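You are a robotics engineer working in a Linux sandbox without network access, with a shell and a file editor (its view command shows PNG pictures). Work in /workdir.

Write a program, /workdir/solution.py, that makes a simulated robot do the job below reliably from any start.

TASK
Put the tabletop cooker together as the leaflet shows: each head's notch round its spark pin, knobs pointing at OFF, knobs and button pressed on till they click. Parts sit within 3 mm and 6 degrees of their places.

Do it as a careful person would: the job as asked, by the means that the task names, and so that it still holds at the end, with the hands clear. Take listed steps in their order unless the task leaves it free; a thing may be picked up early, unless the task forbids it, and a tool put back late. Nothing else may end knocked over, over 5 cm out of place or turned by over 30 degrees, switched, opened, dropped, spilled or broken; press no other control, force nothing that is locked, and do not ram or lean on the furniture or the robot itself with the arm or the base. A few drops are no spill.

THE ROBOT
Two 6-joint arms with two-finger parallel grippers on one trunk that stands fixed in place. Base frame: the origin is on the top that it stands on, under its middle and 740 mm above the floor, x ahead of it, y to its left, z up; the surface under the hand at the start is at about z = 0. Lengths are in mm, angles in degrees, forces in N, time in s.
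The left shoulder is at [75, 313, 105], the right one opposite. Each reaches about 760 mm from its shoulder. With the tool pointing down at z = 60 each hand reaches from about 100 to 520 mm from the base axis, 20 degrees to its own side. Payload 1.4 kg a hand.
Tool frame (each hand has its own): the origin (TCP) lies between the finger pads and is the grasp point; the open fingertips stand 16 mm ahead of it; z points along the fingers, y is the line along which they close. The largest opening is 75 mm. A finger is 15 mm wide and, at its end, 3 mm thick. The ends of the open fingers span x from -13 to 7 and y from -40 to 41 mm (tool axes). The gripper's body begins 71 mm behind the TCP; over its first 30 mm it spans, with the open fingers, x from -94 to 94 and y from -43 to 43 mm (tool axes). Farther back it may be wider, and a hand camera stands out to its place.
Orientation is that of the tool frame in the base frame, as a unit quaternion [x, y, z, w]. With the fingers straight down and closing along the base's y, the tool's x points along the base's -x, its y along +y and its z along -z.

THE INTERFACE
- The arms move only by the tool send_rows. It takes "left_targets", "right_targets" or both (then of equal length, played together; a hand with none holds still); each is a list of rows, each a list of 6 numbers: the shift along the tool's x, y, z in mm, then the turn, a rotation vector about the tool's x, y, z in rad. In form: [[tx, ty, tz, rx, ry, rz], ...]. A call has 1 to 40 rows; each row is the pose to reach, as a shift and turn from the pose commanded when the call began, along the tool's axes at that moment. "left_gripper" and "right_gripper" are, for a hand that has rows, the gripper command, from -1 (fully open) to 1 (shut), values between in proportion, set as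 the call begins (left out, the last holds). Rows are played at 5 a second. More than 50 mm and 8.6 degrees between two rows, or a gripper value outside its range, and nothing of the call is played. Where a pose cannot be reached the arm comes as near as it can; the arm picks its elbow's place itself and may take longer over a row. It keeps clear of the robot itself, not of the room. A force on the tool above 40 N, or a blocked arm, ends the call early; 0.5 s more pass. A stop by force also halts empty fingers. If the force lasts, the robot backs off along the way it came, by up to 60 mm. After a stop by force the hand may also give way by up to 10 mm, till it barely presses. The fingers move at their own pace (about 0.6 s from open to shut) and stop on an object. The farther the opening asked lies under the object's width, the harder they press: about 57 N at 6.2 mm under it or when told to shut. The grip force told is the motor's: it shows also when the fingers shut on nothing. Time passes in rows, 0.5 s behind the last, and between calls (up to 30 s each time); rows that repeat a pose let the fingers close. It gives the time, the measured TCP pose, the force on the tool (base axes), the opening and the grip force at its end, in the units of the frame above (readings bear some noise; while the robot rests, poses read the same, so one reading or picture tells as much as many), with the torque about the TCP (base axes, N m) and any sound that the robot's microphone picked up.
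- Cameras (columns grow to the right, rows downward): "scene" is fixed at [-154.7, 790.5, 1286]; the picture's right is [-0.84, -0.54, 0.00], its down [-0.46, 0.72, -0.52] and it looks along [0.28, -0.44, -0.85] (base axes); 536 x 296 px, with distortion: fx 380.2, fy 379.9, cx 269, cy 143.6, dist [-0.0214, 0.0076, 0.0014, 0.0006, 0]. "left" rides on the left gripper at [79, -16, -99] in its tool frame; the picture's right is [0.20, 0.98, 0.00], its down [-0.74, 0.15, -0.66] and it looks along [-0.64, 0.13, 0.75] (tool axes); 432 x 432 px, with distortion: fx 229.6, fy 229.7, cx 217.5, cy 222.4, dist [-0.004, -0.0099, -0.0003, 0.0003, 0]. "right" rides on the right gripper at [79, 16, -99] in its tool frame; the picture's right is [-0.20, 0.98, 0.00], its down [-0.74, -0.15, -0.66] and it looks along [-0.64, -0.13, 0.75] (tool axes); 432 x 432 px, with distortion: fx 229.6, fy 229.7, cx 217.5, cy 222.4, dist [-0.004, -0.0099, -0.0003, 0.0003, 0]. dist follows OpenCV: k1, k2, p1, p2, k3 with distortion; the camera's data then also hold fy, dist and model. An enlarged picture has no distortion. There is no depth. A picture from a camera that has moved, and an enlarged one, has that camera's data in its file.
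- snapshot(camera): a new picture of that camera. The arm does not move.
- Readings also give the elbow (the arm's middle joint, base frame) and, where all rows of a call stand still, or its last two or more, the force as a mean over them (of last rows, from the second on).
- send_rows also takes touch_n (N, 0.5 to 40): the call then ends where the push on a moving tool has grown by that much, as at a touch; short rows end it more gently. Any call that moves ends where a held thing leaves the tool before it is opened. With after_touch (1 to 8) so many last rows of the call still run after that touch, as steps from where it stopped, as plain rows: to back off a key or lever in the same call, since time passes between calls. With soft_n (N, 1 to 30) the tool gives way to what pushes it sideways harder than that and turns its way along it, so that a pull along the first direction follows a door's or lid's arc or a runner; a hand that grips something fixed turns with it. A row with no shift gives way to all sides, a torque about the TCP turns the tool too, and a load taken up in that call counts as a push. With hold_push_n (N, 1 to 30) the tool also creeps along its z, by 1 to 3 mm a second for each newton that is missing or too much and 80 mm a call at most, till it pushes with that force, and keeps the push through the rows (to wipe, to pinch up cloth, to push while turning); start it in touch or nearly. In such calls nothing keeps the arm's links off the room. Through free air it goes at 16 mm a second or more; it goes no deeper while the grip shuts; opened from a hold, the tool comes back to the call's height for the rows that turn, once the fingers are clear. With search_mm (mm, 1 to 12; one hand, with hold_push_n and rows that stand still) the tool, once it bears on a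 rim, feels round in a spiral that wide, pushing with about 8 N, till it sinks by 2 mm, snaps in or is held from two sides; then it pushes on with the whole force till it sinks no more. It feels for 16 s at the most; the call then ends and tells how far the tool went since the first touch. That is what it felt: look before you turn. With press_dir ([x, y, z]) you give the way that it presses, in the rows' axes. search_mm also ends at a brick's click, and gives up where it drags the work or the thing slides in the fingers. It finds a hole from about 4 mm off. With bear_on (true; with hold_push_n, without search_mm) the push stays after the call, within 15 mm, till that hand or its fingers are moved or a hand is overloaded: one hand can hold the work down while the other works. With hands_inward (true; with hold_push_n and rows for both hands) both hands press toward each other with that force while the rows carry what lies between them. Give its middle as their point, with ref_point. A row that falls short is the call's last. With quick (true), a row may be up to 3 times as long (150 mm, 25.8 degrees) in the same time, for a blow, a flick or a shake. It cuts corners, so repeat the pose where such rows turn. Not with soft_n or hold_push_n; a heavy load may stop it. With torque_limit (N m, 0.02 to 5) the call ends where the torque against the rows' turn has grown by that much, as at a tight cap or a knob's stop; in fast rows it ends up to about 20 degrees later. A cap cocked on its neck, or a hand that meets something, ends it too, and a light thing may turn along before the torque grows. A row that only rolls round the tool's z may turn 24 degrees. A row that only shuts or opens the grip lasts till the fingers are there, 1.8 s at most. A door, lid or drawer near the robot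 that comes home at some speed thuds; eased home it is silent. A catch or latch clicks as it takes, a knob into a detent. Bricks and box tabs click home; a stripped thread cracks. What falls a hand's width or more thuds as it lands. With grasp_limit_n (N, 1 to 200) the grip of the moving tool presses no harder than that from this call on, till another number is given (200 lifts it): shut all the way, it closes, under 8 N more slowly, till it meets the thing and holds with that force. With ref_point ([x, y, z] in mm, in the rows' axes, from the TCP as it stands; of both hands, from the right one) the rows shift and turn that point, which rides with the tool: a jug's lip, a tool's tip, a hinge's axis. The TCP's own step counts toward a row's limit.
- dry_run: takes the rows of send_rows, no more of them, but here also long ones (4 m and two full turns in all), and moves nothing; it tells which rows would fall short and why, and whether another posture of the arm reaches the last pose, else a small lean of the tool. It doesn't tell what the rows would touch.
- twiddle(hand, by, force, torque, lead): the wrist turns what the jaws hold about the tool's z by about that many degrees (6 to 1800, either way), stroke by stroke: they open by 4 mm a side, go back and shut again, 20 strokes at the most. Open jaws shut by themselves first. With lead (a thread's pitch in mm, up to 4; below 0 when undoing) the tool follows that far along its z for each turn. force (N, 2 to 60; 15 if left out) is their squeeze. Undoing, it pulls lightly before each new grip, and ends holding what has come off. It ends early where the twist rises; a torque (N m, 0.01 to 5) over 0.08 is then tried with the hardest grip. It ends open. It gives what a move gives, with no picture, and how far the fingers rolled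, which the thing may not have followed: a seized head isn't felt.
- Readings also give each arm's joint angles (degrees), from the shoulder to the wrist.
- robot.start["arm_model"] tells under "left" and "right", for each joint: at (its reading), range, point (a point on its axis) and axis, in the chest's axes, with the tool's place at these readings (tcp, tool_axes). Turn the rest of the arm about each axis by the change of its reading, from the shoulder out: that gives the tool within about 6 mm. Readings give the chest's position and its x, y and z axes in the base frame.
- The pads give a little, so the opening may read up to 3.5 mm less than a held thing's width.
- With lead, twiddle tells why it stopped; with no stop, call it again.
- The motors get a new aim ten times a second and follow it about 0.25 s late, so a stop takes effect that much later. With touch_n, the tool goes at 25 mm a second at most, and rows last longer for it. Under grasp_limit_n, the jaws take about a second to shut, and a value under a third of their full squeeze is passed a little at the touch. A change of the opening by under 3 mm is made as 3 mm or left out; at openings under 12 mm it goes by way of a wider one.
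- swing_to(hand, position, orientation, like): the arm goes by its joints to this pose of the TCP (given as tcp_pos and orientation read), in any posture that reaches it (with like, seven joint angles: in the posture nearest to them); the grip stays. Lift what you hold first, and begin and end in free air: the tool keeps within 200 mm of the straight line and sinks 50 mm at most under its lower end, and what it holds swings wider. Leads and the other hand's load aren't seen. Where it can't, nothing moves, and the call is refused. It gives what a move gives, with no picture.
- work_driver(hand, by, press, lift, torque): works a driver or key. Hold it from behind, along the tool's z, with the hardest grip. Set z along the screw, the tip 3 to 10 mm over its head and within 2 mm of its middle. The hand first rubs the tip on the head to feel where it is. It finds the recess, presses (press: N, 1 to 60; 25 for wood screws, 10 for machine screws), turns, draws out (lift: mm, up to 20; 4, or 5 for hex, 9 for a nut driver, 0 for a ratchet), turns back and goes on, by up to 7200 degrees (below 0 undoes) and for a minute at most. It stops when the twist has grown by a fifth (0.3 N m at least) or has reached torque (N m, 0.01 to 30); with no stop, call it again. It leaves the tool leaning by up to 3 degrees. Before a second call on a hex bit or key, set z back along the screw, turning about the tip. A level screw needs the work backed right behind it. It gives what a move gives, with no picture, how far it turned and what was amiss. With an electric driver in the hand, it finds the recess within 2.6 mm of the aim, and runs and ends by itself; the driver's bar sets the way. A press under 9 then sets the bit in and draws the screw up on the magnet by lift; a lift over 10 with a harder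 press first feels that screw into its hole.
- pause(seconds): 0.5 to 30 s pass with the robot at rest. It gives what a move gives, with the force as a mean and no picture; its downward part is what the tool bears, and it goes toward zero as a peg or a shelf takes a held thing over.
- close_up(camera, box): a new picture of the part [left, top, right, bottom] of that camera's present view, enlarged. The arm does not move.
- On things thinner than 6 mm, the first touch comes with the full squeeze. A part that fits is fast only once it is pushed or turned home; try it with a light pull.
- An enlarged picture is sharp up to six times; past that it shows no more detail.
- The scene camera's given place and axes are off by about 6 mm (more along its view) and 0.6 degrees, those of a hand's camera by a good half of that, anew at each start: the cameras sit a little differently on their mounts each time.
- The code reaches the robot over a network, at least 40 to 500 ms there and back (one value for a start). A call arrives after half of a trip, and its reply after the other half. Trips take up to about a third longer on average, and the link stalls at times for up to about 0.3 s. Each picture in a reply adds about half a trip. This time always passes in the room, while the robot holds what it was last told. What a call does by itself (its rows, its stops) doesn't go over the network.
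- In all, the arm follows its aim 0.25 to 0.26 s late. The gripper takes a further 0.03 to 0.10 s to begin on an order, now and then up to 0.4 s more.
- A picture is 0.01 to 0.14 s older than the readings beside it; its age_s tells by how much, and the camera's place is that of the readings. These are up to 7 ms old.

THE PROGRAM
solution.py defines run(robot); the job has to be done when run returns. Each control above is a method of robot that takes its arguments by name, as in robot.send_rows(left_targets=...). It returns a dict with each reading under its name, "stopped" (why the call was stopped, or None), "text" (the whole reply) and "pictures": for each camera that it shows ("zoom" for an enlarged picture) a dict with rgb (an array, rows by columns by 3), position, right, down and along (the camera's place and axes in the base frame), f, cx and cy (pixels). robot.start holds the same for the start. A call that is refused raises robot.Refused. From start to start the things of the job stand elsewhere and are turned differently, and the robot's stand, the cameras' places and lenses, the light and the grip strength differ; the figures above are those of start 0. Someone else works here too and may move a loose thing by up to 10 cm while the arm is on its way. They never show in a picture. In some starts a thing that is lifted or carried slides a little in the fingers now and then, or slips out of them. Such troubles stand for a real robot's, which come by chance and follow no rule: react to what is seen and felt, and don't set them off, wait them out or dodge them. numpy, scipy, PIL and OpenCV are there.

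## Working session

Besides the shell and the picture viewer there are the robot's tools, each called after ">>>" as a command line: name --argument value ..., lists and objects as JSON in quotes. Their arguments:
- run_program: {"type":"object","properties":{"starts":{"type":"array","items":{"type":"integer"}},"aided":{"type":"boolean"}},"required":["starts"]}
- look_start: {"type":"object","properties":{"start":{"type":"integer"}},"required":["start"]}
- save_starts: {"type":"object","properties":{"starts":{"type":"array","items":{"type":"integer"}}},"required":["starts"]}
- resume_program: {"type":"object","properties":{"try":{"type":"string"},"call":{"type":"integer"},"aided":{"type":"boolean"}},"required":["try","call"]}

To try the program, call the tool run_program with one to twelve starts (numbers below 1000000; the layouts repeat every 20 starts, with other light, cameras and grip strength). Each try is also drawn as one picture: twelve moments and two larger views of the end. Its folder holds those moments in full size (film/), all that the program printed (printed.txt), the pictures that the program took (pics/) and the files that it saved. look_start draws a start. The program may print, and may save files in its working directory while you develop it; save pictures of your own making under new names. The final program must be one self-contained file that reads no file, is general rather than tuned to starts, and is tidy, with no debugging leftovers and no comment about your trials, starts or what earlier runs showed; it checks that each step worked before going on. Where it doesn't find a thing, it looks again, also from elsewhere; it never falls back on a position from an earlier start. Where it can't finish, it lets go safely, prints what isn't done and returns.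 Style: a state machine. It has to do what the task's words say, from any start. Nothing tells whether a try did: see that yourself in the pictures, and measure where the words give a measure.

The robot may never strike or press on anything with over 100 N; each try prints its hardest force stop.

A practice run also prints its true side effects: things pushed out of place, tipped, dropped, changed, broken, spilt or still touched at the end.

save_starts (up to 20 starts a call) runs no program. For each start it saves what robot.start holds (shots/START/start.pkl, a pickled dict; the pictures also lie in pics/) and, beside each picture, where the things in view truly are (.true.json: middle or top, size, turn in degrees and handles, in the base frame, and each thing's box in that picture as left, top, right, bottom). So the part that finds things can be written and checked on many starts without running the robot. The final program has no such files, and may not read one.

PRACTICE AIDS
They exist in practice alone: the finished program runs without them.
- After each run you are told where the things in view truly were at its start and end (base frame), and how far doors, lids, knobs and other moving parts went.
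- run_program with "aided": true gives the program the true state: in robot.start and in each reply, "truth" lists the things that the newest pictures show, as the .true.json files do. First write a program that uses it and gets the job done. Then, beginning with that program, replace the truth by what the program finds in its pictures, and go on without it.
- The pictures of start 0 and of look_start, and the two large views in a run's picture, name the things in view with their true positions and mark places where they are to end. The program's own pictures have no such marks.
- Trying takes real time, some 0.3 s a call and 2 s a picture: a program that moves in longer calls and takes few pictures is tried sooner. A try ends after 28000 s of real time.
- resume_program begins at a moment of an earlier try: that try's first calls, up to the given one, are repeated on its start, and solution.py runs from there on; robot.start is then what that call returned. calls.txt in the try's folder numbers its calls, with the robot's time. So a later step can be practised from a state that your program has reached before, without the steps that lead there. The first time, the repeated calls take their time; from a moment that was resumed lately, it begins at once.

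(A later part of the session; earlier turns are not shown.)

```bash
cd /workdir; cat src/e_* src/f_* src/g_* src/h_*
```

```text
# ---------------------------------------------------------------- the table seen from above

CELL, CORNER, CELLS = 2.0, np.array([-40.0, -600.0]), (400, 700)
GRID = np.dstack([np.moveaxis(np.indices(CELLS), 0, 2) * CELL + CORNER, np.zeros(CELLS)])


def cell_of(points):
    index = np.clip(((np.asarray(points)[..., :2] - CORNER) / CELL).round().astype(int), 0, np.array(CELLS) - 1)
    return index[..., 0], index[..., 1]


def patch(radius):
    """The x and y of the cells in a square round the origin."""
    half = int(radius / CELL)
    return np.mgrid[-half:half + 1, -half:half + 1] * CELL


def disc(radius, hole=-1.0):
    distance = np.hypot(*patch(radius))
    return ((distance <= radius) & (distance > hole)).astype(np.uint8)


def mean_over(image, mask):
    return cv2.filter2D(image.astype(np.float32), -1, (mask / mask.sum()).astype(np.float32))


def from_above(view, height):
    """The picture laid on the grid at a height, and the cells that it shows."""
    points = GRID + UP * height
    rays, uv = unit(points - view.camera[:3, 3]), view.project(points)
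    shown = view.shows(uv) & (rays @ view.camera[:3, 2] > 0.55) & (rays[..., 2] < -0.42)
    return np.maximum(view.colours(uv), 0) + 6, shown


def peaks(score, apart, least, most):
    """The best cells of a map of scores, at least so many mm apart."""
    score, found = score.astype(np.float32), []
    while len(found) < most and score.max() > least:
        found.append(np.unravel_index(score.argmax(), score.shape))
        cv2.circle(score, (int(found[-1][1]), int(found[-1][0])), int(apart / CELL), least - 1, -1)
    return found


def cooker_guesses(view):
    """Poses at which dark spots on a light ground make the pattern of the cooker's sockets."""
    colours, shown = from_above(view, TOP + 3)
    light = np.log(colours.mean(2))
    spots = np.clip(cv2.erode(light, disc(19, 16)) - mean_over(light, disc(7)), 0, 0.7)
    spots = cv2.GaussianBlur(cv2.dilate(np.where(shown, spots, 0).astype(np.float32), disc(6)), (0, 0), 1.0)
    yaws = np.arange(-30, 31, 2)
    scores = np.array([sum(np.roll(spots, -(socket / CELL).round().astype(int), (0, 1))
                           for socket in SOCKETS @ turn("z", yaw)[:2, :2].T) for yaw in yaws])
    return [shift(*GRID[cell] + UP * TOP) @ turn("z", yaws[scores.argmax(0)[cell]])
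            for cell in peaks(scores.max(0), 30, 2.85, 3)]


def heights_of(bodies, ground):
    """The ground's heights with the bodies, each given as (solids, pose), standing on it."""
    heights = ground.astype(np.float32)
    for solids, where in bodies:
        points = apply(where, skin(solids))
        (top, left), (bottom, right) = cell_of(points.min(0) - CELL), cell_of(points.max(0) + CELL)
        window = np.s_[top:bottom + 1, left:right + 1]
        eye = points.mean(0) + UP * 2e4
        rays = unit(GRID[window].reshape(-1, 3) - eye)
        depth = first_hit(solids, apply(inv(where), eye), rays @ where[:3, :3])
        heights[window] = np.maximum(heights[window], (eye[2] + depth * rays[:, 2]).reshape(heights[window].shape))
    return heights


class Terrain:
    """What stands on the table, as a map of heights."""

    def __init__(self, bodies, ground):
        self.heights = heights_of(bodies, ground)
        self.widened = functools.lru_cache(maxsize=None)(lambda margin: cv2.dilate(self.heights, disc(margin)))

    def room(self, tools, shape, margin):
        """For each tool pose, how far the shape stays above all that is within the margin sideways."""
        tools = np.asarray(tools)
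        points = shape @ tools[..., :3, :3].swapaxes(-1, -2) + tools[..., None, :3, 3]
        return (points[..., 2] - self.widened(margin)[cell_of(points)]).min(-1)


# ---------------------------------------------------------------- the arms


class Setback(Exception):
    """A step did not work out."""


class Arm:
    """Kinematics. The joints, in degrees, are yaw, shoulder, elbow, wrist, sway and roll."""

    def __init__(self, model, chest):
        used = [0, 1, 3, 4, 5, 6]
        points, axes = np.array(model["point"])[used], unit(np.array(model["axis"])[used])
        crossing = points[4] + axes[4] * ((points[5] - points[4]) @ axes[4])
        links = np.diff([*points[1:4], crossing], axis=0)
        self.base = np.r_[points[0, :2], points[1, 2]] + chest
        self.offset, self.lengths = norm(points[1, :2] - points[0, :2]), norm(links, axis=1)
        self.tip = np.array(model["tool_axes"]) @ (model["tcp"] - crossing)
        crank = np.degrees(np.arccos(unit(links[0]) @ unit(links[1]))) - model["at"][3]
        self.limits = np.array(model["range"])[used] + np.array([0, 0, crank, -crank, -90, 0])[:, None]
        self.limits[0], self.limits[1:3, 0] = (-110, 110), (-42, 12)

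    def tool_at(self, joints):
        m = pose(at=self.base) @ turn("z", joints[0]) @ shift(x=self.offset)
        for angle, length in zip(joints[1:4], self.lengths):
            m = m @ turn("y", angle) @ shift(z=length)
        return m @ turn("x", joints[4]) @ turn("z", joints[5]) @ pose(at=self.tip)

    def joints_for(self, tools):
        """Out of reach the elbow comes out under its limit, and the other joints suit an elbow at that limit."""
        rot = tools[..., :3, :3]
        x, y, z = np.moveaxis(tools[..., :3, 3] - rot @ self.tip - self.base, -1, 0)
        yaw = np.arctan2(y, x)
        cos, sin = np.cos(yaw)[..., None], np.sin(yaw)[..., None]
        ahead, aside = cos * rot[..., 0, :] + sin * rot[..., 1, :], cos * rot[..., 1, :] - sin * rot[..., 0, :]
        dip = np.arctan2(ahead[..., 2], rot[..., 2, 2]) % (2 * np.pi)
        upper, fore, last = self.lengths
        out, up = np.hypot(x, y) - self.offset - last * np.sin(dip), z - last * np.cos(dip)
        elbow = np.arccos(np.clip((out ** 2 + up ** 2 - upper ** 2 - fore ** 2) / (2 * upper * fore), -1, 1))
        bent = np.maximum(elbow, np.radians(self.limits[2, 0] + 0.7))
        shoulder = np.arctan2(out, up) - np.arctan2(fore * np.sin(bent), upper + fore * np.cos(bent))
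        sway, roll = -np.arcsin(np.clip(aside[..., 2], -1, 1)), np.arctan2(aside[..., 0], aside[..., 1])
        return np.degrees(np.stack([yaw, shoulder, elbow, dip - shoulder - bent, sway, roll], -1))

    def slack(self, joints):
        """About how many degrees the joints keep from their limits, and the hand from the arm's own foot."""
        angles = np.radians(joints.reshape(-1, 6))
        dips = angles[:, 1:4].cumsum(1)
        wrist = np.c_[self.offset + np.sin(dips) @ self.lengths, np.zeros(len(dips)), np.cos(dips) @ self.lengths]
        rot = Rotation.from_euler("YXZ", np.c_[dips[:, 2], angles[:, 4:]]).as_matrix()
        x, y, z = (wrist[..., None] + rot @ (self.tip + HAND_CORNERS).T).transpose(1, 0, 2)
        gap = norm([x, y, np.maximum(0, z - 85)], axis=0).min(1).reshape(joints.shape[:-1]) - 89
        return np.minimum(gap, np.minimum(joints - self.limits[:, 0], self.limits[:, 1] - joints).min(-1))

    def rows(self, start, track):
        """A track of joint angles as the robot takes it: shifts and turns from the tool's pose at the start."""
        origin = inv(self.tool_at(start))
        return [between(np.eye(4), origin @ self.tool_at(joints)).tolist() for joints in track]

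    def bearing(self, point):
        return np.degrees(np.arctan2(point[1] - self.base[1], point[0] - self.base[0]))


def pointing(yaw, lean):
    """The tool pointing down with its camera looking toward yaw, the fingers leaning that way."""
    return turn("z", yaw) @ turn("y", 180 - lean)


class Hand:
    """An arm with its gripper and camera. bias, drift and mount correct what the motors read."""

    def __init__(self, robot, side):
        self.robot, self.side = robot, side
        self.arm = Arm(robot.start["arm_model"][side], robot.start["chest position"])
        self.outward = np.sign(self.arm.base[1])
        self.bias, self.drift = np.zeros(6), np.eye(4)
        self.clicked, self.short, self.failures = False, False, []
        self.read(robot.start)
        self.sent, self.lead = self.joints, np.zeros(6)
        self.lens = robot.start["pictures"][side]
        self.told_mount = self.mount = inv(self.tool) @ camera_of(self.lens)

    @property
    def tool(self):
        return self.tool_at(self.joints)

    def tool_at(self, joints):
        return self.drift @ self.arm.tool_at(joints + self.bias)

    def joints_for(self, tools):
        return self.arm.joints_for(inv(self.drift) @ np.asarray(tools)) - self.bias

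    def correct(self, bias, offset):
        """Take on the joints' biases, and the offset that the tool has in the middle of its reach."""
        middle = np.array([0.0, 25, 60, 95, 0, 0])
        moved = between(self.arm.tool_at(middle), self.arm.tool_at(middle + bias))[:3]
        self.bias, self.drift = bias, pose(at=offset - moved)

    def slack(self, tools):
        return self.arm.slack(self.joints_for(tools)) - 2.0

    def clears_itself(self, tool):
        """Whether the folded arm can stand at the pose, and a little nearer to its foot, without meeting the robot."""
        joints = self.joints_for(shift(*3 * unit(self.arm.base[:2] - tool[:2, 3])) @ tool)
        if joints[2] < 118:
            return True
        reply = self.robot.dry_run(**{f"{self.side}_targets": self.arm.rows(self.sent, [joints])})
        return "no clear posture" not in reply["text"]

    def failure(self, tool, reason):
        """A setback that is laid to the arm's posture, so that the next plan tries another."""
        self.failures.append(self.joints_for(tool))
        return Setback(reason)

    def read(self, reply):
        rot = Rotation.from_quat(reply[f"{self.side}_orientation"]).as_matrix()
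        self.joints = self.arm.joints_for(pose(rot, reply[f"{self.side}_tcp_pos"]))
        self.width, self.force = reply[f"{self.side}_gripper_width"], np.array(reply[f"{self.side}_contact_force"])
        self.clicked |= any(sound in str(reply.get("heard")) for sound in ("snap", "click"))
        return reply

    def play(self, tools, pace=35.0, gain=1.0, width=None, **options):
        """Move through the tool poses, by at most pace mm a row. Returns the last reply.

        The soft joints rest beside what they are sent, so they are sent ahead by a lead.
        gain tells how far that lead is renewed from the gap that they show now, unless that
        gap is so wide that the hand must be leaning on something.
        """
        gap = self.sent - self.joints
        self.lead = self.lead + gain * (gap * (abs(gap) < [2, 3, 5, 6, 4, 4]).all() - self.lead)
        track = [self.sent]
        for goal in np.clip(self.joints_for(tools) + self.lead, *(self.arm.limits + [0.7, -0.7]).T):
            way = [self.arm.tool_at(joints) for joints in np.linspace(track[-1], goal, 5)]
            steps = norm(np.reshape([between(a, b) for a, b in zip(way, way[1:])], (-1, 2, 3)), axis=2)
            count = 1 + int(len(steps) * (steps / [pace, np.radians(7.5)]).max())
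            track.extend(np.linspace(track[-1], goal, count + 1)[1:])
        for first in range(1, len(track), 40):
            options[f"{self.side}_targets"] = self.arm.rows(track[first - 1], track[first:first + 40])
            if width is not None:
                options[f"{self.side}_gripper"] = float(np.clip(1 - 2 * width / OPEN, -1, 1))
            reply = self.read(self.robot.send_rows(**options))
            self.short = "out of reach" in reply["text"]
            if reply["stopped"] or self.short:
                self.sent, self.lead = self.joints, np.zeros(6)
                return reply
        self.sent = track[-1]
        return reply

    def move(self, tools, pace=35.0, gain=1.0, **options):
        """A move that nothing should stop."""
        stopped = self.play(tools, pace, gain, **options)["stopped"]
        if stopped:
            raise Setback(f"the {self.side} arm stopped: {stopped}")

    def reach(self, tool, within=1.0, tries=3, pace=12.0):
        """Move to a pose, and add what the soft joints leave undone."""
        for _ in range(tries):
            self.move([tool], pace, 0.7)
            if norm(between(self.tool, tool) / spread(within, within)) < 1:
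                break

    def settle(self, tool):
        """Come down to a pose with every joint going the same way each time, to take up their play."""
        self.move([self.tool_at(self.joints_for(tool) + [0.7, -0.8, -1.0, 3, 2, 2]), shift(z=4) @ tool,
                   shift(z=1.5) @ tool, tool], 8, 0.5)

    def grip(self, width):
        self.play([self.tool_at(self.sent - self.lead)], gain=0, width=width)

    def relax(self):
        """Stop pushing on whatever the hand has met."""
        self.play([self.tool], gain=0)

    def look(self, point=None, radius=0.0):
        """A new picture: the whole view, or enlarged to the radius round a point."""
        if point is None:
            picture = self.robot.snapshot(camera=self.side)["pictures"][self.side]
        else:
            whole = View(self.lens, self.tool @ self.mount)
            ball = whole.project(point + radius * unit(np.array(list(itertools.product((-1, 0, 1), repeat=3)))))
            low, high = np.clip([ball.min(0), ball.max(0)], 0, whole.size)
            half = int(max((high - low).max(), whole.size[0] / 6) / 2)
            u, v = np.clip((low + high) / 2, half, whole.size - half).astype(int).tolist()
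            reply = self.robot.close_up(camera=self.side, box=[u - half, v - half, u + half, v + half])
            picture = reply["pictures"]["zoom"]
        self.joints = self.arm.joints_for(camera_of(picture) @ inv(self.told_mount))
        return self.view_of(picture)

    def view_of(self, picture):
        """The picture as the present calibration places it."""
        tool = self.tool_at(self.arm.joints_for(camera_of(picture) @ inv(self.told_mount)))
        own = [finger.corners for finger in fingers(round(self.width))] + [SLIDE_RAIL]
        return View(picture, tool @ self.mount, [apply(tool, corners) for corners in own])


def camera_of(picture):
    axes = np.c_[picture["right"], picture["down"], picture["along"]]
    return pose(Rotation.from_matrix(axes).as_matrix(), picture["position"])


# ---------------------------------------------------------------- getting about

# Places from which the table is surveyed: bearing, reach, height and lean.
LOOKOUTS = [(-50, 170, 160, 0), (-5, 170, 160, 0), (40, 170, 160, 0), (40, 240, 220, 15), (5, 240, 220, 15),
            (-30, 240, 220, 15), (-58, 240, 220, 15), (-20, 370, 205, 20), (15, 370, 205, 20)]


@functools.lru_cache(maxsize=None)
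def hand_shape(width):
    return np.vstack([skin(fingers(round(width))), PALM + 5 * UP])


def rise(hand, tool, shape, level):
    """Poses from the tool's upward till the shape is above the level or the arm can go no higher."""
    track = [tool]
    while apply(track[-1], shape)[:, 2].min() < level and len(track) < 50:
        ahead, aside, _ = turn("z", hand.arm.bearing(track[-1][:3, 3]))[:3, :3].T
        options = [nudge(track[-1], np.r_[5 * UP - back * ahead, -np.radians(lean) * aside])
                   for lean, back in ((0, 0), (0.5, 0), (1, 0), (1.5, 0), (2, 0), (1, 6), (0, 14), (-1, -4))]
        fine = hand.slack(options) >= min(0.0, hand.slack(track[-1]) - 0.01)
        if not fine.any():
            break
        track.append(options[fine.argmax()])
    return track[:3:2] + track[5:-1:4] + track[-1:] if len(track) > 1 else track


def route(hand, goal, terrain, shape, wish):
    """Poses that take the hand up, across, and down to the goal.

    It crosses with the wished gap under the shape, or else with the widest that it can keep.
    Where the straight way is barred, it draws in toward the arm's foot.
    """
    detours = [[lookout(hand, hand.arm.bearing(end[:3, 3]) * hand.outward, *place) for end in (hand.tool, goal)]
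               for place in ((300, 190, 15), (230, 190, 8), (170, 160, 0))]
    levels = range(20 if norm(between(hand.tool, goal)[:2]) < 40 else 68, 200, 8)
    for (margin, gap), via in itertools.product(((14, 12), (7, 12), (2, 3)), [[]] + detours):
        best = None
        for level in levels:
            up, down = rise(hand, hand.tool, shape, level), rise(hand, goal, shape, level)
            stops = hand.joints_for([up[-1], *via, down[-1]])
            across = [hand.tool_at(joints) for ends in zip(stops, stops[1:]) for joints in np.linspace(*ends, 30)]
            room = terrain.room(across, shape, margin).min()
            if room > gap:
                best, gap = up[1:] + via + down[::-1], room + 2
            if room > wish:
                break
        if best:
            return best
    raise Setback(f"no clear way for the {hand.side} hand")


def vantage(hand, terrain, point, radius, swing=0.0, lean=0.0):
    """A tool pose with a free view of the point, as near to the wished swing and lean as can be."""
    choices = np.array(list(itertools.product(range(-60, 61, 15), range(-10, 36, 5), (1, 1.2, 1.5, 1.9), (-0.45, -0.25))))
    tools = []
    for aside, ahead, far, row in choices:
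        tool = pointing(hand.arm.bearing(point) + aside, ahead)
        sight = unit(np.array([0, row, 1])) * far * max(200.0, 3.1 * radius)
        tools.append(shift(*point - apply(tool @ hand.mount, sight)) @ tool)
    cost = abs(choices - [swing, lean, 1, -0.45]) @ [1 / 15, 1 / 8, 4, 8]
    cost += np.maximum(0, 35 - hand.joints_for(tools)[:, 2]) / 6
    cost[(hand.slack(tools) < 0) | (terrain.room(tools, hand_shape(OPEN), 14) < 15)] = np.inf
    return tools[cost.argmin()] if np.isfinite(cost.min()) else None


def lookout(hand, bearing, reach, height, lean):
    """A tool pose given from the arm's foot; the bearing counts toward the arm's own side."""
    return shift(*hand.arm.base[:2]) @ turn("z", bearing * hand.outward) @ shift(reach, 0, height) @ pointing(0, lean)


# ---------------------------------------------------------------- calibration


def calibrate_mount(hand, pictures):
    """Find the camera's place on the hand from the outline of the open fingers."""
    views = [View(picture, hand.told_mount) for picture in pictures]
    sight = unit(hand.told_mount[:3, 3] - [0, 0, 10])
    found = fits_near(views, fingers(round(hand.width, 1), 2.0), [shift(*sight * depth) for depth in (-6, 0, 6)],
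                      12, spread(6, 0.3))[0]
    dbg('mount', hand.side, ps(between(np.eye(4), found.pose)), found.support, found.count)  #DBG
    hand.mount = inv(found.pose) @ hand.told_mount
    return found.support


def calibrate_joints(hands, sightings, cooker):
    """Set the joints' biases so that all sightings agree on one level cooker, and return its pose.

    A sighting is (hand, joint readings, the cooker's pose in the camera's frame, its covariance).
    """
    weights = [np.linalg.cholesky(np.linalg.inv(4 * doubt + np.diag(spread(0.8, 0.2) ** 2))).T for *_, doubt in sightings]

    def adopt(x):
        for hand, errors in zip(hands, x[4:].reshape(-1, 9)):
            hand.correct(errors[:6], errors[6:])
        return nudge(cooker, np.r_[x[:3], 0, 0, np.radians(x[3])])

    def misses(x):
        place = adopt(x)
        seen = [hand.tool_at(joints) @ hand.mount @ where for hand, joints, where, _ in sightings]
        return np.concatenate([weight @ between(place, where) for weight, where in zip(weights, seen)]
                              + [x[2:3] * 3, (x[4:].reshape(-1, 9) / [0.6, 0.8, 0.6, 3, 3, 3, 3, 3.5, 2.5]).ravel()])

    rough = least_squares(misses, np.zeros(4 + 9 * len(hands)), loss="soft_l1").x
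    best = least_squares(misses, rough, loss="cauchy", f_scale=3.0).x
    dbg('joints', best[4:], pp(adopt(best)), 'miss', norm(misses(best)[:6 * len(sightings)].reshape(-1, 6), axis=1).max())  #DBG
    return adopt(best)
```

```bash
cd /workdir; cat src/i_* src/j_* src/k_*
```

```text
# ---------------------------------------------------------------- finding things on the table


def cells_under(where, half_x, half_y):
    return (abs(apply(inv(where), GRID)[..., :2]) < [half_x, half_y]).all(2)


class Overview:
    """Several views blended into one picture of the table and the cooker's top from above."""

    def __init__(self, views, cooker):
        self.cooker, self.on_cooker = cooker, cells_under(cooker, 120, 160)
        self.level = np.where(self.on_cooker, TOP + 9, BOARD + 8)
        total, weights = 1e-9, 1e-9
        for view in views:
            colours, shown = from_above(view, self.level[..., None])
            eye = apply(inv(cooker), view.camera[:3, 3])
            rays = apply(inv(cooker), GRID[shown] + np.outer(self.level[shown], UP)) - eye
            shown[shown] = first_hit(CASING, eye, unit(rays)) > norm(rays, axis=1)
            weight = shown * unit(GRID - view.camera[:3, 3])[..., 2] ** 16
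            total, weights = total + colours * weight[..., None], weights + weight[..., None]
        self.shown, self.colours = weights[..., 0] > 1e-7, np.log(total / weights).astype(np.float32)
        self.colours[~self.shown] = np.median(self.colours[self.shown], axis=0)
        red, green, blue = np.moveaxis(self.colours, 2, 0)
        self.light, self.warm = self.colours.max(2), red - blue
        self.red, self.yellow = red - green - np.maximum(green - blue, 0), green - blue - 1.5 * (red - green)
        wood = np.median(self.warm[self.shown & ~self.on_cooker & (GRID[..., 0] < cooker[0, 3] - 150)])
        self.pale = np.where(self.shown & ~self.on_cooker, self.warm < wood - 0.42, 0.3)

    def pale_sheet(self, depth, width, yaw):
        """How well a pale rectangle fits round each cell, given as the middle of its near edge."""
        x, y = np.tensordot(turn("z", -yaw)[:2, :2], patch(np.hypot(depth, width / 2) + 20), 1)
        beyond = np.maximum(abs(x - depth / 2) - depth / 2, abs(y) - width / 2)
        return self.contrast(self.pale, abs(beyond + 8) < 8, abs(beyond - 8) < 8)

    def leaflet(self):
        """The pose of the middle of the leaflet's foot, behind the cooker."""
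        score = np.where(cells_under(self.cooker @ shift(230), 115, 150), self.pale_sheet(100, 420, 0), -1)
        return shift(*GRID[peaks(score, 0, -2, 1)[0]])

    def ground(self):
        """The heights of the bare table and of the drying boards on it."""
        yaws, heights = range(-10, 11, 2), np.zeros(CELLS)
        scores = np.array([self.pale_sheet(320, 250, yaw) for yaw in yaws])
        for cell in peaks(scores.max(0), 300, 0.4, 2):
            heights[cells_under(shift(*GRID[cell]) @ turn("z", yaws[scores.argmax(0)[cell]]) @ shift(163), 161, 126)] = BOARD
        return heights

    def contrast(self, feature, inside, *outsides):
        return mean_over(feature, inside) - np.max([mean_over(feature, mask) for mask in outsides], axis=0)

    def blob(self, feature, inside, clear):
        """How far the feature stands out in the mask from each quarter of a ring round it."""
        (x, y), ring = patch(clear + 6), disc(clear + 6, clear)
        around = np.sort([mean_over(feature, ring * (a > abs(b))) for a, b in ((x, y), (-x, y), (y, x), (-y, x))], 0)
        return mean_over(feature, inside) - around[2:].mean(0)

    def circle(self, radius):
        """How well edges run round each cell at the radius, up to 1."""
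        gx, gy = (cv2.Sobel(self.colours, -1, *order) / 8 for order in ((0, 1), (1, 0)))
        edges = ((gx + 1j * gy) ** 2).sum(2)
        edges /= abs(edges) + 0.003
        (x, y), ring = patch(radius + 2.5), disc(radius + 2.5, radius - 2.5)
        kernel = ring * np.exp(2j * np.arctan2(y, x)) / ring.sum()
        return sum(cv2.filter2D(part(edges).copy(), -1, part(kernel).copy()) for part in (np.real, np.imag))

    def frames(self, yaws):
        scores = []
        for yaw in yaws:
            x, y = np.tensordot(turn("z", -yaw)[:2, :2], patch(100), 1)
            bars = [self.contrast(-self.light, *((abs(a - at) < 4) & (abs(b) < 48) for at in (58, 44, 72)))
                    for a, b in ((x, y), (-x, y), (y, x), (-y, x))]
            scores.append(np.sort(bars, 0)[:2].mean(0))
        return np.array(scores)

    def guesses(self, kind, leaflet):
        """Poses at which a part of this kind may lie, the likeliest first."""
        yaws, brass = np.zeros(CELLS), np.maximum(self.contrast(self.yellow, disc(23, 17), disc(35, 29)), 0)
        if kind is DRIP_RING:
            score = np.minimum(self.circle(53), self.circle(32))
        elif kind is HEAD:
            score = np.minimum(self.circle(28), self.blob(-self.light, disc(9), 16)) - brass
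        elif kind is FLAME_RING:
            score = self.contrast(self.yellow, disc(23, 17), disc(10), disc(35, 29))
        elif kind is LID:
            score = self.circle(26) + self.blob(-self.light, disc(22, 12), 30) / 5 - np.maximum(self.circle(53), 0) / 3 - brass
        elif kind is SUPPORT:
            scores = self.frames(range(0, 90, 6))
            score, yaws = scores.max(0), 6 * scores.argmax(0)
        elif kind is KNOB:
            score = self.blob(-self.light, disc(18, 10), 24) / 2 + self.circle(19) / 4
        else:
            score = self.blob(self.red, disc(9), 20) / 2
        seen = (mean_over(self.shown, disc(30)) > 0.85) & (GRID[..., 0] > 105)
        seen &= cells_under(self.cooker, 330, 570) & ~cells_under(leaflet @ shift(310), 300, 210)
        self.score = score  #DBG
        return [shift(*GRID[cell][:2], self.level[cell] - 9) @ turn("z", yaws[cell])
                for cell in peaks(np.where(seen, score, 0), 36, 0.12, 12)]


def cooker_near(view, guess, reach):
    """The fit of the cooker from a rough guess, in a view whose camera may be some degrees off."""
    guesses = [guess @ turn(axis, angle) for axis in "xyz" for angle in (-4, 4)]
    found = fits_near([view], FITTINGS, guesses, reach, spread(15, 4), blur=(4, 2.5, 1.2, 0.6))[0]
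    return fit([view], FITTINGS, found.pose, spread(15, 4), blur=(2.5, 1.2, 0.6))


def mark_shown(view, kind, where):
    """How clearly a part at this pose shows what tells it from others: its pointer, plain top or notch."""
    if kind is KNOB:
        lines = [[(x, y, 27) for x in (6, 9, 12, 15)] for y in (0, -2.9, 2.9)]
        stripe, *sides = np.log(np.maximum(view.colours(view.project(apply(where, lines))).mean(2), 0) + 10)
        return np.clip(2 * (stripe - np.max(sides, 0)), 0, 1).mean()
    if kind is LID:
        x, y = np.mgrid[-24:24:0.5, -24:24:0.5]
        top = view.colours(view.project(apply(where, np.dstack([x, y, 0 * x + kind.height])))).mean(2)
        slopes = np.hypot(*np.gradient(np.log(cv2.GaussianBlur(top, (0, 0), 2) + 30), 0.5))
        return np.clip(2 - np.percentile(slopes[np.hypot(x, y) < 20], 90) / 0.075, 0, 1)
    return Outline(view, kind.solids[-1:], where).agreement() if kind is HEAD else 1.0


def poses_of(view, kind, guess, others):
    """The ways in which a loose part may lie near the guess, the best first."""
    tilt = np.degrees(np.arcsin(min(BOARD / kind.radius, 0.42)))
    tilted = [turn("z", way) @ turn("y", tilt) @ turn("z", -way) @ shift(z=-4) for way in range(0, 360, 60)]
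    level = [shift(z=z) for z in (-10, -5, 0, 5)]
    yaws, middle = {KNOB: range(0, 180, 15), SUPPORT: (-6, -3, 0, 3, 6)}.get(kind, [0]), shift(z=kind.height / 2)
    fits = []
    for rests, most in ((level, 2), (tilted, 3)):
        guesses = [guess @ middle @ rest @ turn("z", yaw) @ inv(middle) for rest in rests for yaw in yaws]
        fits += fits_near([view], kind.solids, guesses, 25, spread(10, 8), others)[:most]
    for found in fits:
        yaws = sorted(range(0, 360, 3), key=lambda yaw: abs(wrap(yaw, 180))) if kind.period == 360 else [0]
        where = max((found.pose @ turn("z", yaw) for yaw in yaws), key=lambda m: mark_shown(view, kind, m))
        yield fit([view], kind.solids, where, spread(5, 5), others, blur=(2.0, 1.5, 0.8, 0.4))


# ---------------------------------------------------------------- choosing how to move a part

GAP, STAND_OFF, DETOUR = 7.0, 32.0, 6.0

# A way to take a part to a goal: grasp is the tool's pose in the part's frame. Where room is short
# the open hand comes in with a cant to one side, and the part follows as the fingers shut.
Move = collections.namedtuple("Move", "cost hand hold grasp cant goal", defaults=[None] * 5)
NO_MOVE = Move(np.inf)
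CANTS = [shift(z=10 - abs(angle) / 7) @ turn("x", angle) @ shift(z=-10) for angle in (0, -5, 5, -10, 10)]


def opening(hold):
    return min(OPEN, hold.width + 2 * GAP)


@functools.lru_cache(maxsize=None)
def grasps(hold):
    """Tool poses in the part's frame, and a cost for each."""
    tools, costs = [], []
    for yaw, lean in itertools.product(hold.yaws, range(-60, 66, 5)):
        depth = hold.point[2] - hold.tips
        past = min(depth, (depth - 5.4 * abs(np.sin(np.radians(lean)))) / np.cos(np.radians(lean)))
        tools.append(turn("z", yaw) @ shift(*hold.point) @ pointing(0, lean) @ shift(z=past - 16))
        costs.append(abs(lean - 2) / 15 + max(0, lean - 20, -10 - lean) / 4 + hold.width / 15)
    return np.array(tools), np.array(costs)


def strain(hand, hold, tools, terrain, lift):
    """How awkward it is to stand at each tool pose and to rise from it; infinite where it can't be done."""
    slack = np.min([hand.slack(m) for m in (tools, shift(z=lift) @ tools, tools @ shift(z=-STAND_OFF))], axis=0)
    cost, able = np.full(slack.shape, np.inf), slack > 0
    if able.any():
        tight, wide = (terrain.room(tools[able], hand_shape(opening(hold)), margin) for margin in (2, 8))
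        joints = hand.joints_for(tools[able])
        _, shoulder, elbow, _, sway, roll = joints.T
        cramp = np.maximum(0, [(35 - elbow) / 10, (-25 - shoulder) / 5, (5 - slack[able]) / 2]).sum(0)
        brush = np.clip(-wide, 0, 3) + np.where(tight > -4, 3 * np.maximum(0, -tight), np.inf)
        again = sum(8 * (norm(joints - failed, axis=1) < 30) for failed in hand.failures)
        cost[able] = (sway / 15) ** 2 + (roll / 70) ** 2 + cramp + brush + again
    return cost


def excess_lean(grasp):
    """By how many degrees a grasp leans more than a hand can while it holds the part level."""
    lean = np.degrees(np.arctan2(-grasp[..., 2, 0], -grasp[..., 2, 2]))
    return lean - np.clip(lean, -22, 35)


def tipped(kind, grasp):
    """The pose in which a part is let go on a level spot."""
    where = pose(rot_of(grasp[:3, 1] * np.radians(excess_lean(grasp))))
    return shift(z=-apply(where, kind.skin)[:, 2].min()) @ where


def best_move(hands, kind, start, goals, terrain, onward=None):
    """The easiest move from the start to one of the goals: seats, or places of rest with their onward costs."""
    best, goals, resting = NO_MOVE, np.array(goals), onward is not None
    if resting:
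        holds, lift, care = kind.holds + kind.spare_holds, 25, 1
    else:
        holds, lift, care, onward = kind.holds, kind.hover + 6, 2, 0
    for hand, hold in itertools.product(hands, holds):
        tools, cost = grasps(hold)
        takes = np.array([strain(hand, hold, start @ tools @ cant, terrain, 20) + tilt_of(cant) / 2
                          for cant in CANTS if tilt_of(cant) * hold.width < 400])
        cost = np.where(resting | (abs(excess_lean(tools)) < 1), cost + takes.min(0), np.inf)
        for i in np.argsort(cost):
            if cost[i] + np.min(onward) >= best.cost:
                break
            tip = tipped(kind, tools[i]) if resting else np.eye(4)
            total = cost[i] + onward + tip[2, 3] / 3 + care * strain(hand, hold, goals @ tip @ tools[i], terrain, lift)
            cant, goal = CANTS[takes[:, i].argmin()], goals[total.argmin()] @ tip
            if total.min() < best.cost and all(map(hand.clears_itself, (start @ tools[i] @ cant, goal @ tools[i]))):
                best = Move(total.min(), hand, hold, tools[i], cant, goal)
    return best


def move_to_seat(hands, kind, start, seat, terrain):
    return best_move(hands, kind, start, [seat @ turn("z", yaw) for yaw in range(0, 360, kind.period or 15)], terrain)


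def move_to_rest(hands, kind, start, seat, terrain, spots):
    """The move to one of the free spots from which the part is then most easily seated."""
    @functools.lru_cache(maxsize=None)
    def onward(spot, yaw):
        cost = move_to_seat(hands, kind, spots[spot] @ turn("z", yaw), seat, terrain).cost
        return DETOUR + min(cost, 40 + norm(between(spots[spot], seat)[:2]) / 50)

    choices = list(itertools.product(range(len(spots)), range(0, 360, 30)))
    if not choices:
        return NO_MOVE
    return best_move(hands, kind, start, [spots[spot] @ turn("z", yaw) for spot, yaw in choices], terrain,
                     np.array([onward(spot, yaw % (kind.period or 30)) for spot, yaw in choices]))


def move_aside(move, kind, grasp, terrain, spots):
    """The move that puts a part down on a free spot, as level as its present grasp allows."""
    goals = []
    for yaw, lean, cant in itertools.product(range(0, 360, 20), range(-20, 41, 5), (-12, 0, 12)):
        where = pose((pointing(yaw, lean) @ turn("x", cant) @ inv(grasp))[:3, :3])
        goals += [spot @ shift(z=-apply(where, kind.skin)[:, 2].min()) @ where for spot in spots]
    goals = np.reshape(goals, (-1, 4, 4))
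    cost = strain(move.hand, move.hold, goals @ grasp, terrain, 25) + [tilt_of(goal) / 2 for goal in goals]
    if not np.isfinite(cost).any():
        raise Setback(f"no free spot for the {kind.name}")
    cost += norm(goals[:, :2, 3] - move.hand.tool[:2, 3], axis=1) / 100
    return move._replace(grasp=grasp, goal=goals[cost.argmin()])


def rested(kind, where, ground):
    """The pose of a part that was seen a little too low, raised to the ground."""
    points = apply(where, kind.skin)
    sunk = (cv2.erode(ground, disc(8))[cell_of(points)] - points[:, 2]).max()
    return shift(z=np.clip(sunk, 0, 7)) @ where


def free_spots(terrain, cooker, radius):
    """Level places with room for a part: on the boards, and on the table before the cooker."""
    spots = []
    for level, area in ((BOARD, True), (0.0, cells_under(cooker @ shift(-190), 70, 160) & (GRID[..., 0] > 90))):
        room = cv2.distanceTransform(np.uint8((terrain.heights == level) & area), cv2.DIST_L2, 5) * CELL
        spots += [shift(*GRID[cell] + UP * level) for cell in peaks(room, 55, radius + 10, 14)]
    return spots


# ---------------------------------------------------------------- what is where


class Part:
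    """A loose part, and where it was last seen."""

    def __init__(self, kind, where):
        self.kind, self.pose = kind, where

    @property
    def on_cooker(self):
        return self.pose[2, 3] > TOP - 15

    def distance(self, where):
        return norm(self.pose[:2, 3] - where[:2, 3])


class Bench:
    """The hands and what they know of the table: they travel over it and look at things."""

    def __init__(self, robot):
        self.hands = [Hand(robot, side) for side in ("left", "right")]
        self.cooker, self.leaflet, self.ground = None, None, np.full(CELLS, 60.0)
        self.loose, self.seated = [], {}

    def parts(self):
        return self.loose + [Part(kind, self.cooker @ where) for (kind, _), where in self.seated.items()]

    def fitted(self, cooker):
        """The bodies of the seated parts, with the cooker at this pose."""
        return [(kind.solids, cooker @ where) for (kind, _), where in self.seated.items()]

    def lacking(self, kind):
        return sum(part.kind is kind for part in self.parts()) < len(kind.seats)

    def exposed(self, kind, index):
        """Whether a seated part is in plain sight, with no other part on it."""
        seat = self.cooker @ kind.seats[index]
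        return (COVERED_BY.get(kind), index) not in self.seated and not any(
            part.on_cooker and part.distance(seat) < part.kind.radius + kind.radius for part in self.loose)

    def terrain(self, but=None):
        bodies = [(CASING + FITTINGS, self.cooker), (SHELF, pose(at=self.cooker[:3, 3])), (LEAFLET, self.leaflet)]
        bodies += [(POST, np.eye(4))] + [(ARM_FOOT, shift(*hand.arm.base[:2])) for hand in self.hands]
        return Terrain(bodies + [(part.kind.solids, part.pose) for part in self.parts() if part is not but], self.ground)

    def around(self, where):
        """The bodies that may hide a loose part at this pose."""
        return [(CASING + FITTINGS, self.cooker)] + [(part.kind.solids, part.pose) for part in self.parts()
                                                     if part.distance(where) < 170]

    def travel(self, hand, goal, load=np.zeros((0, 3))):
        """Take a hand to a pose, with the other hand out of its way. load: points on what it holds."""
        for other in self.hands:
            if other is not hand and other.arm.bearing(other.tool[:3, 3]) * other.outward < 10:
                if (other.tool[1, 3] - goal[1, 3]) * other.outward < 380:
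                    self.park(other)
        shape, wish = np.vstack([hand_shape(hand.width), load]), 12 + norm(load, axis=1).max(initial=0) / 7
        hand.move(route(hand, goal, self.terrain(), shape, wish))
        if norm(between(hand.tool, goal)[:3]) > 30:
            hand.relax()
            raise hand.failure(goal, f"the {hand.side} hand is held up on its way")

    def park(self, hand, bearing=20):
        hand.move(route(hand, lookout(hand, bearing, 240, 220, 15), self.terrain(), hand_shape(hand.width), 20))

    def withdraw(self, hand):
        """Open an empty hand and raise it over all that may lie about."""
        hand.grip(min(OPEN, hand.width + 2 * GAP))
        hand.move(rise(hand, hand.tool, hand_shape(OPEN), 130), 20)
        hand.grip(OPEN)

    def view_from(self, point, radius, swing=0.0, favourite=None):
        """Bring the hand that is best placed to a vantage of the point; None if neither has one."""
        for hand in sorted(self.hands, key=lambda hand: norm(point - hand.arm.base) - 150 * (hand is favourite)):
            goal = vantage(hand, self.terrain(), point, radius, swing)
            if goal is not None:
                self.travel(hand, goal)
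                if hand.width < OPEN - 3:
                    hand.grip(OPEN)
                return hand
        return None

    def follow_cooker(self, views):
        """Take on a new pose of the cooker, if the view that shows it best tells that it has been moved."""
        view = max(views, key=lambda view: unit(self.cooker[:3, 3] - view.camera[:3, 3]) @ view.camera[:3, 2])
        rough = [cooker_near(view, guess, 20).pose for guess in [self.cooker] + cooker_guesses(view)]
        found = max((fit([view], FITTINGS, where, spread(4, 1), self.fitted(where)) for where in rough),
                    key=lambda found: found.support * found.count)
        dbg('follow', ps(between(self.cooker, found.pose)), found.support, found.count)  #DBG
        if found.support > 0.5 and norm(between(self.cooker, found.pose)[:2]) > 12:
            self.cooker = upright(found.pose, TOP)

    def examine(self, kind, guess, swing=0.0):
        """Look closely at a guess. Returns the pose of the part, or None if none of this kind is there."""
        point, others = apply(guess, kind.middle), self.around(guess)
        hand = self.view_from(point, kind.radius, swing)
        if hand is None:
            return None
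        view = hand.look(point, kind.radius + 32)
        rated = [(found.support * (0.5 + 0.5 * mark_shown(view, kind, found.pose)), found.pose)
                 for found in poses_of(view, kind, guess, others) if found.count > 25]
        rated.sort(key=lambda entry: -entry[0])
        dbg('examine', kind.name, pp(guess), [(round(r, 2), pp(m)) for r, m in rated[:2]])  #DBG
        if not rated or rated[0][0] < 0.45:
            return None
        if kind is LID or rated[0][0] < 0.7:
            point = apply(rated[0][1], kind.middle)
            hand = self.view_from(point, kind.radius, 45 * np.sign(self.cooker[1, 3] - point[1])) or hand
            view = hand.look(point, kind.radius + 16)
            rated = [((rating + fits_near([view], kind.solids, [where], 8, spread(4, 1), others)[0].support) / 2, where)
                     for rating, where in rated]
            dbg('   again', [(round(r, 2), pp(m)) for r, m in rated])  #DBG
        rating, where = max(rated, key=lambda entry: entry[0])
        return where if rating > 0.53 else None

    def approach(self, hand, part, stand, least):
        """Bring the hand to a pose given in the part's frame, and mend the part's pose from there.

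        Returns whether at least that share of the part's outline was found.
        """
        self.travel(hand, part.pose @ stand @ shift(z=-10))
        self.loose.remove(part)
        kind, others = part.kind, self.around(part.pose)
        for reach in (10, 30, 10):
            hand.reach(part.pose @ stand, 2.0)
            view = hand.look(apply(part.pose, kind.middle), kind.radius + reach + 5)
            guesses = [shift(z=z) @ part.pose for z in (0, 9, -9)]
            found = fits_near([view], kind.solids, guesses, reach, spread(3, (2, 2, 1)), others, SHARP)[0]
            dbg('pre', ps(between(part.pose, found.pose)), found.support, found.count)  #DBG
            note('pre', n=REC.n, side=hand.side, kind=kind.name, part=tuple(found), guess=part.pose, width=hand.width)  #DBG
            if found.support > least:
                part.pose = found.pose
            if (found.support > least) == (reach == 10):
                break
        return found.support > least

    def sight(self, hand, kind, guesses, cooker, leeway):
        """The fits of a part and of the cooker under it, both seen from where the hand stands.

        The first guess of the part's pose is the likeliest.
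        """
        guess = guesses[0]
        near, wide = hand.look(apply(guess, kind.middle), kind.radius + 13), hand.look()
        base = fits_near([wide, near], FITTINGS, [cooker], 8, spread(4, 0.2), self.fitted(cooker) + [(kind.solids, guess)],
                         SHARP, self.cooker)[0]
        others = self.fitted(base.pose) + [(FITTINGS, base.pose)]
        part = fit([near], kind.solids, guess, leeway, others, blur=SHARP)
        rival = fits_near([near], kind.solids, guesses, 10, leeway, others, SHARP)[0]
        if rival.support > part.support + 0.05:
            dbg('   rival', part.support, rival.support, ps(between(part.pose, rival.pose)))  #DBG
            part = fit([near], kind.solids, rival.pose, leeway, others, blur=SHARP)
        dbg('sight', kind.name, pp(inv(base.pose) @ part.pose), part.support, part.count, '| cooker', ps(between(self.cooker, base.pose)), base.support, base.count)  #DBG
        note('sight', n=REC.n, side=hand.side, kind=kind.name, guess=guess, cooker=cooker, base=tuple(base), part=tuple(part), width=hand.width, tool=hand.tool, seated={(k.name, i): m for (k, i), m in self.seated.items()}, state=STATE[0])  #DBG
        return part, base

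    def inspect(self, kind, index, favourite):
        """The pose, in the cooker's frame, of the part on a seat; None if three looks show none there."""
        seat = self.cooker @ kind.seats[index]
        guesses = [seat @ turn("z", yaw) for yaw in ((0, -7, 7) if kind.period == 360 else (0,))]
        for swing in (0, 30, -30):
            self.seated[kind, index] = kind.seats[index]
            try:
                hand = self.view_from(apply(seat, kind.middle), kind.radius, swing, favourite)
            finally:
                del self.seated[kind, index]
            if hand:
                part, base = self.sight(hand, kind, guesses, self.cooker, spread(4, 3))
                if part.support > 0.45 and base.support > 0.35:
                    return inv(base.pose) @ part.pose
        return None
```

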